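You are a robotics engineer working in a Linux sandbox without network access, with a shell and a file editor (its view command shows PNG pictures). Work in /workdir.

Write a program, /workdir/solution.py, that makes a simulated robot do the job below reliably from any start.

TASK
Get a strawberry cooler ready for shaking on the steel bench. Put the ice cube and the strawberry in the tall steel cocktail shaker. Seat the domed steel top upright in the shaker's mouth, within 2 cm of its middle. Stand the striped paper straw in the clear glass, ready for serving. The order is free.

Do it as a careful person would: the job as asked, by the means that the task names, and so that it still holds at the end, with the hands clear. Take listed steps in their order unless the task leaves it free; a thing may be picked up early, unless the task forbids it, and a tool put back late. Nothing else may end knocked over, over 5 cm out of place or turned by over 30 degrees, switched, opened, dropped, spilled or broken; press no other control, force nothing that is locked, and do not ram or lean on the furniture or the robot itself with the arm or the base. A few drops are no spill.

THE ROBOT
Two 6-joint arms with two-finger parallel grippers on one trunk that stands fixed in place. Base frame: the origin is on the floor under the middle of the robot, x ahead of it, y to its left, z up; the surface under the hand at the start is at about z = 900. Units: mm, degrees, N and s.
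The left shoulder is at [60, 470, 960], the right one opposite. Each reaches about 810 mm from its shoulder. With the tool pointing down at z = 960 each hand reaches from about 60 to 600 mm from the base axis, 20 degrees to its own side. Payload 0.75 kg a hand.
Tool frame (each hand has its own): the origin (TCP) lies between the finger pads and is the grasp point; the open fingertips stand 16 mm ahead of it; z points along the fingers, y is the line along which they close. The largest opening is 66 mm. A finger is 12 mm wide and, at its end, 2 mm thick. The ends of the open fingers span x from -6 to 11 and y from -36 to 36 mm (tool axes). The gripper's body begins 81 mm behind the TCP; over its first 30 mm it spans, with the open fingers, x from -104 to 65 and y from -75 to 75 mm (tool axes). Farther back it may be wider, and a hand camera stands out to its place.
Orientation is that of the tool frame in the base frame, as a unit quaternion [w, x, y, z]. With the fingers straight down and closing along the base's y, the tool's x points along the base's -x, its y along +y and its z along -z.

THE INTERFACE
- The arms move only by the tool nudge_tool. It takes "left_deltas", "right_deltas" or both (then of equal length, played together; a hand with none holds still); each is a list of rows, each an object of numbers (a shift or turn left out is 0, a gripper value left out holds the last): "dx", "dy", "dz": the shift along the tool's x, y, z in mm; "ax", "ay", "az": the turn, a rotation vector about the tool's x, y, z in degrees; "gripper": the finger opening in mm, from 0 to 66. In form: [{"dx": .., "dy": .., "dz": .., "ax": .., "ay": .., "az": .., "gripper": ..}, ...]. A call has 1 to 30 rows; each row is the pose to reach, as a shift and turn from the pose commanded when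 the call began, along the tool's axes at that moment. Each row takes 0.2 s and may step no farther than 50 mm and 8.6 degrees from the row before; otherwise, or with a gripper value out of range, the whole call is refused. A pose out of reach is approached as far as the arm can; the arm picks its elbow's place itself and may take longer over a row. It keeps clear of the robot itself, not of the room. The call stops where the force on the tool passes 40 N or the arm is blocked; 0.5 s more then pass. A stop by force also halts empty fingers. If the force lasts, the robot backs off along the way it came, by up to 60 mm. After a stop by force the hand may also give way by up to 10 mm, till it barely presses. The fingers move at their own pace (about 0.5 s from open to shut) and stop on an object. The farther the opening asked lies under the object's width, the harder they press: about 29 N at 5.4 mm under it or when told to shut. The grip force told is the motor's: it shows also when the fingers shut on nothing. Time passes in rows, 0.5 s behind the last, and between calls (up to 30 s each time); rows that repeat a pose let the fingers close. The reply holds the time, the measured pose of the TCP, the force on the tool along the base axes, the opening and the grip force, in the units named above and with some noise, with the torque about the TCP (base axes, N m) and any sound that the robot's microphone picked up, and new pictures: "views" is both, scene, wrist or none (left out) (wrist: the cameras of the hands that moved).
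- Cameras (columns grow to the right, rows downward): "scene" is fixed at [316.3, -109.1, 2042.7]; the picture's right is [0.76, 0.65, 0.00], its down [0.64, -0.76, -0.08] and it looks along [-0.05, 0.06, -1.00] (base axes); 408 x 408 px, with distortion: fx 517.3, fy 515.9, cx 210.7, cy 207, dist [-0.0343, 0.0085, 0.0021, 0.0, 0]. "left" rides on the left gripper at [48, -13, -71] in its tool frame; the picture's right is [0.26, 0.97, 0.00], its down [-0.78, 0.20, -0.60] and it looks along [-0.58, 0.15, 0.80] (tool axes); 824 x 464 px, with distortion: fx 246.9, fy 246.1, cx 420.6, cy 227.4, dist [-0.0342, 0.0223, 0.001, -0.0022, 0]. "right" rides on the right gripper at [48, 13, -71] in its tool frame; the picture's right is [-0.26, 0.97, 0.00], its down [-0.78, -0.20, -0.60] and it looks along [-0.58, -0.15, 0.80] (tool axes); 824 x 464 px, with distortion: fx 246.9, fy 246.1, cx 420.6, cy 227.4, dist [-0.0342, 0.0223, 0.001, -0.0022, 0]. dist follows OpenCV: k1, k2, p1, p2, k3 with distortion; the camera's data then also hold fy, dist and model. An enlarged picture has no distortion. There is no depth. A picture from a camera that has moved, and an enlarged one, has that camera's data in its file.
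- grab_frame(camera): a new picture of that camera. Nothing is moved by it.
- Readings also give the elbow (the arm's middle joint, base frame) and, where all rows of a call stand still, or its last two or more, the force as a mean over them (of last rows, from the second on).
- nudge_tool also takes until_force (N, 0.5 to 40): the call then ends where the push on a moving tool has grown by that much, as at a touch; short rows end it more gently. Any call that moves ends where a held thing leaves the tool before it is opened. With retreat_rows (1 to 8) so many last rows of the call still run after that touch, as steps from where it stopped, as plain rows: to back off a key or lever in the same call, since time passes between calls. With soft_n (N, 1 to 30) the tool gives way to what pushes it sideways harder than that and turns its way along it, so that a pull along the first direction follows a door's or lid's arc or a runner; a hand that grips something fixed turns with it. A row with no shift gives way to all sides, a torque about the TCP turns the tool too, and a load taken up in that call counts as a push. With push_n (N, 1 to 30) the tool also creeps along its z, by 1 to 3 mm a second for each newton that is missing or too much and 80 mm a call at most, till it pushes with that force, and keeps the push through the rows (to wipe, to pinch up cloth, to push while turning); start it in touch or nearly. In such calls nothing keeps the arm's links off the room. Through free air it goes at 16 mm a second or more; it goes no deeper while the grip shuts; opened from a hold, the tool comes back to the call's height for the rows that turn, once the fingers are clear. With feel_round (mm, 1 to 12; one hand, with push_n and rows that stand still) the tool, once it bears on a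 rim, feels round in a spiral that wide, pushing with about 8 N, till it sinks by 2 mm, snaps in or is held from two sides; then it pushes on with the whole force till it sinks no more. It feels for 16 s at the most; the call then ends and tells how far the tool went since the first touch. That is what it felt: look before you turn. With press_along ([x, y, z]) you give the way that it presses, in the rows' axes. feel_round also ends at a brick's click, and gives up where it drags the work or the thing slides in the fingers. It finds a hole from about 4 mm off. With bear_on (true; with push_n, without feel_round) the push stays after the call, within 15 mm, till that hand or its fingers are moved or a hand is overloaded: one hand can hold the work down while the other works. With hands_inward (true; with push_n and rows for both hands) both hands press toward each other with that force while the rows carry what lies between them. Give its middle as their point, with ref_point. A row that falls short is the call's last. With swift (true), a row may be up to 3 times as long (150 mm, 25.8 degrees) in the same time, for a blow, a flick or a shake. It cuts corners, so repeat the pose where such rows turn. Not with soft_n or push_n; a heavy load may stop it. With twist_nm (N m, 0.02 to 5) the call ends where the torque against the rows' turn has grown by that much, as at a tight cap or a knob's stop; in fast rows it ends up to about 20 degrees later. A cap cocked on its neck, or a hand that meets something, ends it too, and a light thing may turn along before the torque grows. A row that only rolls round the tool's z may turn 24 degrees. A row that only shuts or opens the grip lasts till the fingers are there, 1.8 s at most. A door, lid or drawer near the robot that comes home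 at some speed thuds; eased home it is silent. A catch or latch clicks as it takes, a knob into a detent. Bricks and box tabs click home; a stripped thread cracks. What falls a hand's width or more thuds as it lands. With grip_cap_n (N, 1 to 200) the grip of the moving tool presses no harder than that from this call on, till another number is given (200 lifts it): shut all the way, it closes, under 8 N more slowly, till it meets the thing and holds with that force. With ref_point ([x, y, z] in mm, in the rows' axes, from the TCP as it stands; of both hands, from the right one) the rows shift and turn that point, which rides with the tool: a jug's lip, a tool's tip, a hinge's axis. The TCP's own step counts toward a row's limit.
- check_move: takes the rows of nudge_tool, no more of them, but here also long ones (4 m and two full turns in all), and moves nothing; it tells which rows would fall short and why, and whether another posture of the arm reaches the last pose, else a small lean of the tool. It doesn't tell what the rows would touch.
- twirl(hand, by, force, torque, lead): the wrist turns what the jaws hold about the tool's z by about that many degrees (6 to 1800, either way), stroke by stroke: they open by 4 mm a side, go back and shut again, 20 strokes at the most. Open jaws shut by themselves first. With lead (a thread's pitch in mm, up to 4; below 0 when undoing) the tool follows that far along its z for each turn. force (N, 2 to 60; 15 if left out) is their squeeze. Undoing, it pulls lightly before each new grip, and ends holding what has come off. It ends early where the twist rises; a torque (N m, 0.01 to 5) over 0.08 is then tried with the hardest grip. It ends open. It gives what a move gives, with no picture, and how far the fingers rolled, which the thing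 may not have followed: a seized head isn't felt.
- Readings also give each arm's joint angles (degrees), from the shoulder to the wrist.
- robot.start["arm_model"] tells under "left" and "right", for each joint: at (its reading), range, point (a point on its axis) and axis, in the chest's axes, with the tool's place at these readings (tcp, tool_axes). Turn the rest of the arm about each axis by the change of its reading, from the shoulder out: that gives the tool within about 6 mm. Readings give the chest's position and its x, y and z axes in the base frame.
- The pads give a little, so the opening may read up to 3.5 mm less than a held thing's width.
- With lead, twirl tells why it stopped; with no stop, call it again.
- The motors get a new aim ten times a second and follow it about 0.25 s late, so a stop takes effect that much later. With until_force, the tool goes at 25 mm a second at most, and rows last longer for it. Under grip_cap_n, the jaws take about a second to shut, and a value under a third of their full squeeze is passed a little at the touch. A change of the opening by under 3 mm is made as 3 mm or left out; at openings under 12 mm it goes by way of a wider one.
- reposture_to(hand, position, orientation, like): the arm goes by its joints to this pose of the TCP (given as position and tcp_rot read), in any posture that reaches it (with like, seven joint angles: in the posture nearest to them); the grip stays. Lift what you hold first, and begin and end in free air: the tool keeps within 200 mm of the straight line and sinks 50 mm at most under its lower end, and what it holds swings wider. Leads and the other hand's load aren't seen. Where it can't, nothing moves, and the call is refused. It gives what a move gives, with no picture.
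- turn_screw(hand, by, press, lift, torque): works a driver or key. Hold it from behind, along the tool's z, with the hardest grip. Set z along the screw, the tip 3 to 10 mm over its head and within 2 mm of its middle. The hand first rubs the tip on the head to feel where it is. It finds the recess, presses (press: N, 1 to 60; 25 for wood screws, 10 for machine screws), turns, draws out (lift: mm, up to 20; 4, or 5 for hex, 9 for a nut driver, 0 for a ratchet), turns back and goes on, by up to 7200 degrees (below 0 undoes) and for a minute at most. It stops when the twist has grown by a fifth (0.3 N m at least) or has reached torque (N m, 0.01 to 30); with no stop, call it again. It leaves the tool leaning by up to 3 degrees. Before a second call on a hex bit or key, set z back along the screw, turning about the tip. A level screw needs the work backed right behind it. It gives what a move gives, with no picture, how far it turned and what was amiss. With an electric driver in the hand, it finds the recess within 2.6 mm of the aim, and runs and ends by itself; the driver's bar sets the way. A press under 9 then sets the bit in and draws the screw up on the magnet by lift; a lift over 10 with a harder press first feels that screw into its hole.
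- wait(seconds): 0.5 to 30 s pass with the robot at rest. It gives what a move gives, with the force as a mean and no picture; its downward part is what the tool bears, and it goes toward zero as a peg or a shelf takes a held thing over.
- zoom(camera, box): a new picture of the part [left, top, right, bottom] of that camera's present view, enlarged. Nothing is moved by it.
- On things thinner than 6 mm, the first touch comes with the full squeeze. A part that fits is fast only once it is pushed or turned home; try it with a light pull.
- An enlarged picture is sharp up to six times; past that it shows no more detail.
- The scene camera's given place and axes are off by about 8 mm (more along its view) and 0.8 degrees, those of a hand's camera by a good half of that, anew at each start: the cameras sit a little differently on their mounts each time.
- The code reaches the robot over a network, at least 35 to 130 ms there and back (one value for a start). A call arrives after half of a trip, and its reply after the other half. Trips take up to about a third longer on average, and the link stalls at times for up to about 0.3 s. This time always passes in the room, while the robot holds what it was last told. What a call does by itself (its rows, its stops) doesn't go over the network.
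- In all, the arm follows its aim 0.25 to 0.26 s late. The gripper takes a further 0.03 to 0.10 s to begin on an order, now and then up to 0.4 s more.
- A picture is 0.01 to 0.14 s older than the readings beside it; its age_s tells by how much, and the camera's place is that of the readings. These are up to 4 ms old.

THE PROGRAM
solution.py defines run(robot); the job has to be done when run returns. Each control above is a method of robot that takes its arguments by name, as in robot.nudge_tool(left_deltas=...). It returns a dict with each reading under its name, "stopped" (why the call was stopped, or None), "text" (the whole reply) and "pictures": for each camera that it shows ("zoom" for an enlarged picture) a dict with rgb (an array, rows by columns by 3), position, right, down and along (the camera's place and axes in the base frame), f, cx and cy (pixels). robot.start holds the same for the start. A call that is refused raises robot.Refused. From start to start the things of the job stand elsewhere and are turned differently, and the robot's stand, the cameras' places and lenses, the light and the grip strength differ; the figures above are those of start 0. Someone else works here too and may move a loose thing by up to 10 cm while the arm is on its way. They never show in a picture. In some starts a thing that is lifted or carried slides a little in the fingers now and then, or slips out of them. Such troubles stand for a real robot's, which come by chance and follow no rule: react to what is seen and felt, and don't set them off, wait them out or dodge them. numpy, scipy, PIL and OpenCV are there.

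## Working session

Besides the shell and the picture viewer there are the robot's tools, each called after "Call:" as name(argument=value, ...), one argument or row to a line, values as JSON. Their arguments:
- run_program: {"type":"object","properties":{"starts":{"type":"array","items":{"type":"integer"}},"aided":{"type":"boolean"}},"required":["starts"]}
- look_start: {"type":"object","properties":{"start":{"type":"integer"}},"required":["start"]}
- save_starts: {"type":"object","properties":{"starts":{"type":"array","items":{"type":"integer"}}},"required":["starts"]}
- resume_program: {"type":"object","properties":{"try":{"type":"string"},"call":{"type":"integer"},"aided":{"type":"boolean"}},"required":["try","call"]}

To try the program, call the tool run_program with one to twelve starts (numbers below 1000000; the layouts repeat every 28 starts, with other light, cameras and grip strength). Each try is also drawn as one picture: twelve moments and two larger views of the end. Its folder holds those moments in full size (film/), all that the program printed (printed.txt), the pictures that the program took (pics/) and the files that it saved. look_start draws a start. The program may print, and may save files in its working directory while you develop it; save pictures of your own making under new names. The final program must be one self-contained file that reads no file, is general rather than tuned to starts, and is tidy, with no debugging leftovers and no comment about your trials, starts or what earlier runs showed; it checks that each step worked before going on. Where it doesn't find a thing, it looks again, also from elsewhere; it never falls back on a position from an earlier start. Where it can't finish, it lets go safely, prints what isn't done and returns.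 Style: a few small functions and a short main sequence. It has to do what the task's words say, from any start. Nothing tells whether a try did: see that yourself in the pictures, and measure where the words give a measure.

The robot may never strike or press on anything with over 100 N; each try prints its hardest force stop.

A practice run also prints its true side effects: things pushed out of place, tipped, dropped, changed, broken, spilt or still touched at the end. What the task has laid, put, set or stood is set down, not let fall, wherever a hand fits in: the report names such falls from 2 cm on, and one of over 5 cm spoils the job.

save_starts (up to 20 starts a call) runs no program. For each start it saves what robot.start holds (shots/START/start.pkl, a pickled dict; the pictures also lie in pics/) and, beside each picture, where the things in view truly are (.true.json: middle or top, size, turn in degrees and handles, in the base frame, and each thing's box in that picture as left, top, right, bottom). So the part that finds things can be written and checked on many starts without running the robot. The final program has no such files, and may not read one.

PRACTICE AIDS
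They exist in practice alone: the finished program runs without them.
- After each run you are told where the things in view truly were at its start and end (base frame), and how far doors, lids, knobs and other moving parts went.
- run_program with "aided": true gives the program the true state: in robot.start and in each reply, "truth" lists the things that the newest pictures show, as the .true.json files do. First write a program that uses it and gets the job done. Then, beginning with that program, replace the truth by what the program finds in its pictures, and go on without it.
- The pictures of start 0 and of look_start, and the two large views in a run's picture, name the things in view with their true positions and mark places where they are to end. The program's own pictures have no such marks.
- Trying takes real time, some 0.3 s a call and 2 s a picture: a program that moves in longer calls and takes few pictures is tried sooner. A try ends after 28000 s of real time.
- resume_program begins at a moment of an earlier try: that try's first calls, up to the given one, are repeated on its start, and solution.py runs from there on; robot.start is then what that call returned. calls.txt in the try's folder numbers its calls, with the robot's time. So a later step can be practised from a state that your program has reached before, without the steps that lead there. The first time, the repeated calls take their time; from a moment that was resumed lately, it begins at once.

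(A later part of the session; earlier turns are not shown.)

Call:
run_program(
  starts=[1024,1025,1026,1027,1028,1029,1030,1031],
)

```text
start 1024: the program ran to its end; ended at 608 s after 247 calls; force stops 0; side effects: none; picture: runs/057_start1024/film.png
truly, at the start (base frame, mm): ice cube middle [281.0, -225.0, 912.0], turned 5.0 degrees; cocktail shaker middle [372.0, -196.0, 971.0], turned -92.0 degrees; hulled strawberry middle [295.0, -100.0, 916.0], turned 150.0 degrees; shaker top middle [304.0, -329.0, 946.0], turned 167.0 degrees; paper straw middle [329.0, -50.0, 904.0], turned -96.0 degrees; water glass top [418.0, 39.0, 912.0], turned 23.0 degrees; probe thermometer middle [482.0, 331.0, 909.0], turned -96.0 degrees; mini oven door middle [571.0, -403.0, 1044.0], turned to -0.0 degrees (shut 0.0, open 88.0); microwave door middle [586.0, 236.0, 1051.0], turned to 0.0 degrees (shut 0.0, open 100.0); soup bowl middle [467.0, 735.0, 926.0], turned -95.0 degrees; microwave time dial middle [536.0, -4.0, 1057.0], turned to 0.0 degrees (shut 0.0, open 330.0); mini oven temperature dial middle [535.0, -620.0, 1093.0], turned to 0.0 degrees (shut 0.0, open 270.0)
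truly, at the end (base frame, mm): cocktail shaker middle [373.0, -196.0, 971.0], turned -92.0 degrees; shaker top middle [372.0, -196.0, 1079.0], turned 173.0 degrees; paper straw middle [390.0, 50.0, 998.0], turned -132.0 degrees; water glass top [418.0, 39.0, 912.0], turned 23.0 degrees; probe thermometer middle [482.0, 331.0, 909.0], turned -96.0 degrees; mini oven door middle [571.0, -403.0, 1044.0], turned to -0.0 degrees (shut 0.0, open 88.0); mini oven temperature dial middle [535.0, -620.0, 1093.0], turned to 0.0 degrees (shut 0.0, open 270.0); microwave door middle [586.0, 236.0, 1051.0], turned to 0.0 degrees (shut 0.0, open 100.0); mini oven timer dial middle [535.0, -620.0, 994.0], turned to 0.0 degrees (shut 0.0, open 270.0)
truly, parts that move: mini oven door turns from 0 (shut) to 88 (open) degrees: -0 at the start, -0 to -0 on the way, -0 at the end; microwave door turns from 0 (shut) to 100 (open) degrees: 0 at the start, 0 to 0 on the way, 0 at the end; microwave time dial turns from 0 (shut) to 330 (open) degrees: 0 at the start, 0 to 0 on the way, 0 at the end; mini oven temperature dial turns from 0 (shut) to 270 (open) degrees: 0 at the start, 0 to 0 on the way, 0 at the end; microwave stop button slides from 0 (shut) to 2 (open) mm: -0 at the start, -0 to -0 on the way, -0 at the end; microwave start button slides from 0 (shut) to 2 (open) mm: -0 at the start, -0 to -0 on the way, -0 at the end; mini oven timer dial turns from 0 (shut) to 270 (open) degrees: 0 at the start, 0 to 0 on the way, 0 at the end; microwave turntable turns from 0 (shut) to 90 (open) degrees: 0 at the start, 0 to 0 on the way, 0 at the end

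start 1025: the program ran to its end; ended at 508 s after 237 calls; force stops 0; side effects: none; picture: runs/057_start1025/film.png
truly, at the start (base frame, mm): ice cube middle [450.0, -252.0, 912.0], turned 134.0 degrees; cocktail shaker middle [508.0, -4.0, 971.0], turned -173.0 degrees; hulled strawberry middle [426.0, -20.0, 916.0], turned -113.0 degrees; shaker top middle [523.0, -254.0, 946.0], turned 5.0 degrees; paper straw middle [357.0, 51.0, 904.0], turned -85.0 degrees; water glass top [437.0, 164.0, 912.0], turned -16.0 degrees; probe thermometer middle [437.0, 454.0, 909.0], turned -85.0 degrees; microwave door middle [557.0, 380.0, 1051.0], turned to 0.0 degrees (shut 0.0, open 100.0); mini oven temperature dial middle [665.0, -471.0, 1093.0], turned to 0.0 degrees (shut 0.0, open 270.0); mini oven timer dial middle [665.0, -471.0, 994.0], turned to 0.0 degrees (shut 0.0, open 270.0); water glass middle [437.0, 164.0, 949.0], turned -16.0 degrees; microwave time dial middle [552.0, 134.0, 1057.0], turned to 0.0 degrees (shut 0.0, open 330.0); mini oven door middle [660.0, -251.0, 1044.0], turned to -0.0 degrees (shut 0.0, open 88.0)
truly, at the end (base frame, mm): cocktail shaker middle [508.0, -4.0, 971.0], turned -173.0 degrees; shaker top middle [508.0, -4.0, 1078.0], turned 3.0 degrees; paper straw middle [408.0, 172.0, 999.0], turned 89.0 degrees; water glass top [437.0, 164.0, 912.0], turned -16.0 degrees; probe thermometer middle [437.0, 454.0, 909.0], turned -85.0 degrees; microwave door middle [557.0, 380.0, 1051.0], turned to 0.0 degrees (shut 0.0, open 100.0); water glass middle [437.0, 164.0, 949.0], turned -16.0 degrees; microwave time dial middle [552.0, 134.0, 1057.0], turned to 0.0 degrees (shut 0.0, open 330.0); mini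 oven temperature dial middle [665.0, -471.0, 1093.0], turned to 0.0 degrees (shut 0.0, open 270.0); microwave stop button middle [560.0, 157.0, 950.0], slid to -0.0 (shut 0.0, open 2.0)
truly, parts that move: microwave door turns from 0 (shut) to 100 (open) degrees: 0 at the start, 0 to 0 on the way, 0 at the end; mini oven temperature dial turns from 0 (shut) to 270 (open) degrees: 0 at the start, 0 to 0 on the way, 0 at the end; mini oven timer dial turns from 0 (shut) to 270 (open) degrees: 0 at the start, 0 to 0 on the way, 0 at the end; microwave time dial turns from 0 (shut) to 330 (open) degrees: 0 at the start, 0 to 0 on the way, 0 at the end; mini oven door turns from 0 (shut) to 88 (open) degrees: -0 at the start, -0 to -0 on the way, -0 at the end; microwave start button slides from 0 (shut) to 2 (open) mm: -0 at the start, -0 to -0 on the way, -0 at the end; microwave stop button slides from 0 (shut) to 2 (open) mm: -0 at the start, -0 to -0 on the way, -0 at the end; microwave turntable turns from 0 (shut) to 90 (open) degrees: 0 at the start, 0 to 0 on the way, 0 at the end

start 1026: the program ran to its end; ended at 437 s after 214 calls; force stops 0; side effects: none; picture: runs/057_start1026/film.png
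truly, at the start (base frame, mm): ice cube middle [363.0, -318.0, 912.0], turned -47.0 degrees; cocktail shaker middle [542.0, -103.0, 971.0], turned -95.0 degrees; hulled strawberry middle [469.0, -82.0, 916.0], turned 92.0 degrees; shaker top middle [470.0, -216.0, 946.0], turned -175.0 degrees; paper straw middle [412.0, 1.0, 904.0], turned -96.0 degrees; water glass top [555.0, 134.0, 912.0], turned 76.0 degrees; mini oven temperature dial middle [614.0, -570.0, 1093.0], turned to 0.0 degrees (shut 0.0, open 270.0); probe thermometer middle [568.0, 382.0, 909.0], turned -96.0 degrees; mini oven timer dial middle [614.0, -570.0, 994.0], turned to 0.0 degrees (shut 0.0, open 270.0); mini oven door middle [652.0, -353.0, 1044.0], turned to -0.0 degrees (shut 0.0, open 88.0); microwave door middle [671.0, 286.0, 1051.0], turned to 0.0 degrees (shut 0.0, open 100.0)
truly, at the end (base frame, mm): cocktail shaker middle [543.0, -102.0, 971.0], turned -95.0 degrees; shaker top middle [543.0, -102.0, 1078.0], turned 167.0 degrees; paper straw middle [526.0, 141.0, 998.0], turned 89.0 degrees; water glass top [555.0, 134.0, 912.0], turned 76.0 degrees; probe thermometer middle [568.0, 382.0, 909.0], turned -96.0 degrees; mini oven temperature dial middle [614.0, -570.0, 1093.0], turned to 0.0 degrees (shut 0.0, open 270.0); mini oven door middle [652.0, -353.0, 1044.0], turned to -0.0 degrees (shut 0.0, open 88.0); mini oven timer dial middle [614.0, -570.0, 994.0], turned to 0.0 degrees (shut 0.0, open 270.0)
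truly, parts that move: mini oven temperature dial turns from 0 (shut) to 270 (open) degrees: 0 at the start, 0 to 0 on the way, 0 at the end; mini oven timer dial turns from 0 (shut) to 270 (open) degrees: 0 at the start, 0 to 0 on the way, 0 at the end; mini oven door turns from 0 (shut) to 88 (open) degrees: -0 at the start, -0 to -0 on the way, -0 at the end; microwave door turns from 0 (shut) to 100 (open) degrees: 0 at the start, 0 to 0 on the way, 0 at the end; microwave time dial turns from 0 (shut) to 330 (open) degrees: 0 at the start, 0 to 0 on the way, 0 at the end; microwave start button slides from 0 (shut) to 2 (open) mm: -0 at the start, -0 to -0 on the way, -0 at the end; microwave stop button slides from 0 (shut) to 2 (open) mm: -0 at the start, -0 to -0 on the way, -0 at the end; microwave turntable turns from 0 (shut) to 90 (open) degrees: 0 at the start, 0 to 0 on the way, 0 at the end

start 1027: the program ran to its end; ended at 453 s after 227 calls; force stops 0; side effects: none; picture: runs/057_start1027/film.png
truly, at the start (base frame, mm): ice cube middle [368.0, -211.0, 912.0], turned -155.0 degrees; cocktail shaker middle [519.0, -182.0, 971.0], turned -172.0 degrees; hulled strawberry middle [433.0, -165.0, 916.0], turned -46.0 degrees; shaker top middle [485.0, -344.0, 946.0], turned -84.0 degrees; paper straw middle [418.0, -29.0, 904.0], turned -97.0 degrees; water glass top [516.0, 119.0, 912.0], turned -116.0 degrees; probe thermometer middle [579.0, 349.0, 909.0], turned -97.0 degrees; mini oven door middle [653.0, -386.0, 1044.0], turned to -0.0 degrees (shut 0.0, open 88.0)
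truly, at the end (base frame, mm): cocktail shaker middle [520.0, -183.0, 971.0], turned -170.0 degrees; shaker top middle [520.0, -183.0, 1078.0], turned -53.0 degrees; paper straw middle [505.0, 148.0, 999.0], turned 34.0 degrees; water glass top [516.0, 119.0, 912.0], turned -116.0 degrees; probe thermometer middle [579.0, 349.0, 909.0], turned -97.0 degrees; mini oven temperature dial middle [612.0, -603.0, 1093.0], turned to 0.0 degrees (shut 0.0, open 270.0); mini oven door middle [653.0, -386.0, 1044.0], turned to -0.0 degrees (shut 0.0, open 88.0); water glass middle [516.0, 119.0, 949.0], turned -116.0 degrees; mini oven timer dial middle [612.0, -603.0, 994.0], turned to 0.0 degrees (shut 0.0, open 270.0)
truly, parts that move: mini oven door turns from 0 (shut) to 88 (open) degrees: -0 at the start, -0 to -0 on the way, -0 at the end; microwave time dial turns from 0 (shut) to 330 (open) degrees: 0 at the start, 0 to 0 on the way, 0 at the end; microwave start button slides from 0 (shut) to 2 (open) mm: -0 at the start, -0 to -0 on the way, -0 at the end; mini oven timer dial turns from 0 (shut) to 270 (open) degrees: 0 at the start, 0 to 0 on the way, 0 at the end; microwave stop button slides from 0 (shut) to 2 (open) mm: -0 at the start, -0 to -0 on the way, -0 at the end; mini oven temperature dial turns from 0 (shut) to 270 (open) degrees: 0 at the start, 0 to 0 on the way, 0 at the end; microwave door turns from 0 (shut) to 100 (open) degrees: 0 at the start, 0 to 0 on the way, 0 at the end; microwave turntable turns from 0 (shut) to 90 (open) degrees: 0 at the start, 0 to 0 on the way, 0 at the end

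start 1028: the program ran to its end; ended at 505 s after 250 calls; force stops 0; side effects: none; picture: runs/057_start1028/film.png
truly, at the start (base frame, mm): ice cube middle [343.0, -250.0, 912.0], turned -153.0 degrees; cocktail shaker middle [467.0, -44.0, 971.0], turned 5.0 degrees; hulled strawberry middle [349.0, -153.0, 916.0], turned -67.0 degrees; shaker top middle [472.0, -253.0, 946.0], turned -9.0 degrees; paper straw middle [366.0, 49.0, 904.0], turned -90.0 degrees; probe thermometer middle [480.0, 444.0, 909.0], turned -90.0 degrees; microwave door middle [593.0, 360.0, 1051.0], turned to 0.0 degrees (shut 0.0, open 100.0); mini oven temperature dial middle [629.0, -497.0, 1093.0], turned to 0.0 degrees (shut 0.0, open 270.0); mini oven timer dial middle [629.0, -497.0, 994.0], turned to 0.0 degrees (shut 0.0, open 270.0); mini oven door middle [643.0, -277.0, 1044.0], turned to -0.0 degrees (shut 0.0, open 88.0); water glass middle [496.0, 175.0, 949.0], turned 13.0 degrees
truly, at the end (base frame, mm): cocktail shaker middle [467.0, -44.0, 971.0], turned 4.0 degrees; shaker top middle [467.0, -44.0, 1078.0], turned 40.0 degrees; paper straw middle [478.0, 197.0, 1000.0], turned 28.0 degrees; water glass top [496.0, 175.0, 912.0], turned 13.0 degrees; probe thermometer middle [480.0, 444.0, 909.0], turned -90.0 degrees; microwave door middle [593.0, 360.0, 1051.0], turned to 0.0 degrees (shut 0.0, open 100.0); mini oven temperature dial middle [629.0, -497.0, 1093.0], turned to 0.0 degrees (shut 0.0, open 270.0); water glass middle [496.0, 175.0, 949.0], turned 13.0 degrees; mini oven timer dial middle [629.0, -497.0, 994.0], turned to 0.0 degrees (shut 0.0, open 270.0); mini oven door middle [643.0, -277.0, 1044.0], turned to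 -0.0 degrees (shut 0.0, open 88.0); microwave time dial middle [568.0, 116.0, 1057.0], turned to 0.0 degrees (shut 0.0, open 330.0)
truly, parts that move: microwave door turns from 0 (shut) to 100 (open) degrees: 0 at the start, 0 to 0 on the way, 0 at the end; mini oven temperature dial turns from 0 (shut) to 270 (open) degrees: 0 at the start, 0 to 0 on the way, 0 at the end; mini oven timer dial turns from 0 (shut) to 270 (open) degrees: 0 at the start, 0 to 0 on the way, 0 at the end; mini oven door turns from 0 (shut) to 88 (open) degrees: -0 at the start, -0 to -0 on the way, -0 at the end; microwave time dial turns from 0 (shut) to 330 (open) degrees: 0 at the start, 0 to 0 on the way, 0 at the end; microwave start button slides from 0 (shut) to 2 (open) mm: -0 at the start, -0 to -0 on the way, -0 at the end; microwave stop button slides from 0 (shut) to 2 (open) mm: -0 at the start, -0 to -0 on the way, -0 at the end; microwave turntable turns from 0 (shut) to 90 (open) degrees: 0 at the start, 0 to 0 on the way, 0 at the end
trouble: the right arm stopped in row 6 (right hand): the held thing left the tool; the commanded pose is now the measured one

start 1029: the program ran to its end; ended at 429 s after 215 calls; force stops 0; side effects: none; picture: runs/057_start1029/film.png
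truly, at the start (base frame, mm): ice cube middle [421.0, -250.0, 912.0], turned -37.0 degrees; cocktail shaker middle [408.0, -109.0, 971.0], turned -92.0 degrees; hulled strawberry middle [274.0, -202.0, 916.0], turned -175.0 degrees; shaker top middle [370.0, -385.0, 946.0], turned 55.0 degrees; paper straw middle [317.0, 2.0, 904.0], turned -91.0 degrees; water glass top [380.0, 110.0, 912.0], turned 93.0 degrees; probe thermometer middle [442.0, 394.0, 909.0], turned -91.0 degrees; mini oven temperature dial middle [566.0, -551.0, 1093.0], turned to 0.0 degrees (shut 0.0, open 270.0); microwave door middle [553.0, 307.0, 1051.0], turned to 0.0 degrees (shut 0.0, open 100.0); mini oven timer dial middle [566.0, -551.0, 994.0], turned to 0.0 degrees (shut 0.0, open 270.0); mini oven door middle [586.0, -332.0, 1044.0], turned to -0.0 degrees (shut 0.0, open 88.0); soup bowl middle [396.0, 795.0, 926.0], turned -90.0 degrees; water glass middle [380.0, 110.0, 949.0], turned 93.0 degrees
truly, at the end (base frame, mm): cocktail shaker middle [408.0, -109.0, 971.0], turned -91.0 degrees; shaker top middle [408.0, -108.0, 1079.0], turned 93.0 degrees; paper straw middle [354.0, 124.0, 1000.0], turned 65.0 degrees; water glass top [380.0, 110.0, 912.0], turned 93.0 degrees; probe thermometer middle [442.0, 394.0, 909.0], turned -91.0 degrees; microwave door middle [553.0, 307.0, 1051.0], turned to 0.0 degrees (shut 0.0, open 100.0); mini oven temperature dial middle [566.0, -551.0, 1093.0], turned to 0.0 degrees (shut 0.0, open 270.0); mini oven door middle [586.0, -332.0, 1044.0], turned to -0.0 degrees (shut 0.0, open 88.0); mini oven timer dial middle [566.0, -551.0, 994.0], turned to 0.0 degrees (shut 0.0, open 270.0); water glass middle [380.0, 110.0, 949.0],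 turned 93.0 degrees
truly, parts that move: mini oven temperature dial turns from 0 (shut) to 270 (open) degrees: 0 at the start, 0 to 0 on the way, 0 at the end; microwave door turns from 0 (shut) to 100 (open) degrees: 0 at the start, 0 to 0 on the way, 0 at the end; mini oven timer dial turns from 0 (shut) to 270 (open) degrees: 0 at the start, 0 to 0 on the way, 0 at the end; mini oven door turns from 0 (shut) to 88 (open) degrees: -0 at the start, -0 to -0 on the way, -0 at the end; microwave time dial turns from 0 (shut) to 330 (open) degrees: 0 at the start, 0 to 0 on the way, 0 at the end; microwave start button slides from 0 (shut) to 2 (open) mm: -0 at the start, -0 to -0 on the way, -0 at the end; microwave stop button slides from 0 (shut) to 2 (open) mm: -0 at the start, -0 to -0 on the way, -0 at the end; microwave turntable turns from 0 (shut) to 90 (open) degrees: 0 at the start, 0 to 0 on the way, 0 at the end

start 1030: the program ran to its end; ended at 487 s after 230 calls; force stops 0; side effects: none; picture: runs/057_start1030/film.png
truly, at the start (base frame, mm): ice cube middle [503.0, -298.0, 912.0], turned 46.0 degrees; cocktail shaker middle [602.0, -129.0, 971.0], turned -62.0 degrees; hulled strawberry middle [443.0, -169.0, 916.0], turned -154.0 degrees; shaker top middle [609.0, -360.0, 946.0], turned 21.0 degrees; paper straw middle [489.0, 16.0, 904.0], turned -93.0 degrees; water glass top [540.0, 161.0, 912.0], turned -40.0 degrees; probe thermometer middle [625.0, 404.0, 909.0], turned -93.0 degrees; mini oven temperature dial middle [720.0, -544.0, 1093.0], turned to 0.0 degrees (shut 0.0, open 270.0)
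truly, at the end (base frame, mm): cocktail shaker middle [588.0, -227.0, 971.0], turned -69.0 degrees; shaker top middle [588.0, -227.0, 1078.0], turned 2.0 degrees; paper straw middle [512.0, 168.0, 1000.0], turned 83.0 degrees; water glass top [540.0, 161.0, 912.0], turned -40.0 degrees; probe thermometer middle [625.0, 404.0, 909.0], turned -93.0 degrees; water glass middle [540.0, 161.0, 949.0], turned -40.0 degrees
truly, parts that move: mini oven temperature dial turns from 0 (shut) to 270 (open) degrees: 0 at the start, 0 to 0 on the way, 0 at the end; mini oven door turns from 0 (shut) to 88 (open) degrees: -0 at the start, -0 to -0 on the way, -0 at the end; microwave time dial turns from 0 (shut) to 330 (open) degrees: 0 at the start, 0 to 0 on the way, 0 at the end; mini oven timer dial turns from 0 (shut) to 270 (open) degrees: 0 at the start, 0 to 0 on the way, 0 at the end; microwave start button slides from 0 (shut) to 2 (open) mm: -0 at the start, -0 to -0 on the way, -0 at the end; microwave stop button slides from 0 (shut) to 2 (open) mm: -0 at the start, -0 to -0 on the way, -0 at the end; microwave door turns from 0 (shut) to 100 (open) degrees: 0 at the start, 0 to 0 on the way, 0 at the end; microwave turntable turns from 0 (shut) to 90 (open) degrees: 0 at the start, 0 to 0 on the way, 0 at the end

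start 1031: the program ran to its end; ended at 476 s after 231 calls; force stops 0; side effects: none; picture: runs/057_start1031/film.png
truly, at the start (base frame, mm): ice cube middle [472.0, -241.0, 912.0], turned 97.0 degrees; cocktail shaker middle [581.0, -8.0, 971.0], turned -87.0 degrees; hulled strawberry middle [500.0, 99.0, 916.0], turned -115.0 degrees; shaker top middle [538.0, -152.0, 946.0], turned -96.0 degrees; paper straw middle [475.0, 56.0, 904.0], turned -90.0 degrees; water glass top [617.0, 178.0, 912.0], turned -136.0 degrees; probe thermometer middle [591.0, 450.0, 909.0], turned -90.0 degrees; microwave door middle [704.0, 366.0, 1051.0], turned to -0.0 degrees (shut 0.0, open 100.0); mini oven temperature dial middle [734.0, -492.0, 1093.0], turned to 0.0 degrees (shut 0.0, open 270.0)
truly, at the end (base frame, mm): cocktail shaker middle [581.0, -7.0, 971.0], turned -87.0 degrees; shaker top middle [581.0, -7.0, 1078.0], turned -117.0 degrees; paper straw middle [587.0, 179.0, 999.0], turned 86.0 degrees; water glass top [617.0, 178.0, 912.0], turned -136.0 degrees; probe thermometer middle [591.0, 450.0, 909.0], turned -90.0 degrees
truly, parts that move: microwave door turns from 0 (shut) to 100 (open) degrees: -0 at the start, -0 to -0 on the way, -0 at the end; mini oven temperature dial turns from 0 (shut) to 270 (open) degrees: 0 at the start, 0 to 0 on the way, 0 at the end; mini oven door turns from 0 (shut) to 88 (open) degrees: -0 at the start, -0 to -0 on the way, -0 at the end; microwave time dial turns from 0 (shut) to 330 (open) degrees: 0 at the start, 0 to 0 on the way, 0 at the end; mini oven timer dial turns from 0 (shut) to 270 (open) degrees: 0 at the start, 0 to 0 on the way, 0 at the end; microwave start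 button slides from 0 (shut) to 2 (open) mm: -0 at the start, -0 to -0 on the way, -0 at the end; microwave stop button slides from 0 (shut) to 2 (open) mm: -0 at the start, -0 to -0 on the way, -0 at the end; microwave turntable turns from 0 (shut) to 90 (open) degrees: 0 at the start, 0 to 0 on the way, 0 at the end
```

```bash
cd /workdir; ls runs/057_start1028/pics | grep -v json | tr '\n' ' ' | cut -c1-1300; echo; grep -n -i "stopped\|left the tool" runs/057_start1028/calls.txt | cut -c1-200; sed -n 40,42p runs/057_start1028/calls.txt | cut -c1-200; ls runs/057_start1028 runs/057_start1028/film
```

```text
000_left.png 000_right.png 000_scene.png 004_right.png 006_right.png 009_right.png 012_right.png 014_right.png 017_right.png 019_right.png 024_right.png 028_left.png 031_left.png 033_left.png 036_left.png 038_left.png 041_left.png 043_left.png 048_left.png 054_right.png 057_right.png 059_right.png 061_right.png 072_right.png 075_right.png 078_right.png 086_right.png 087_zoom.png 093_right.png 095_right.png 098_right.png 100_right.png 110_right.png 113_right.png 116_right.png 124_right.png 125_zoom.png 131_right.png 133_right.png 135_right.png 137_right.png 150_right.png 152_right.png 157_right.png 159_right.png 161_right.png 164_right.png 176_left.png 177_zoom.png 180_left.png 181_zoom.png 183_left.png 184_zoom.png 206_left.png 207_zoom.png 209_left.png 210_zoom.png 212_left.png 213_zoom.png 218_left.png 221_left.png 223_left.png 226_left.png 256_right.png 257_zoom.png 259_right.png 260_zoom.png 262_right.png 263_zoom.png 275_right.png 276_zoom.png 278_right.png 279_zoom.png 281_right.png 282_zoom.png 

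40 134.0 s nudge_tool
41 134.1 s grab_frame
42 136.0 s nudge_tool
runs/057_start1028:
calls.txt
film
film.png
pics
printed.txt
solution.py

runs/057_start1028/film:
00_0s.png
01_23s.png
02_52s.png
03_78s.png
04_128s.png
05_166s.png
06_198s.png
07_250s.png
08_306s.png
09_360s.png
10_448s.png
11_505s.png
```

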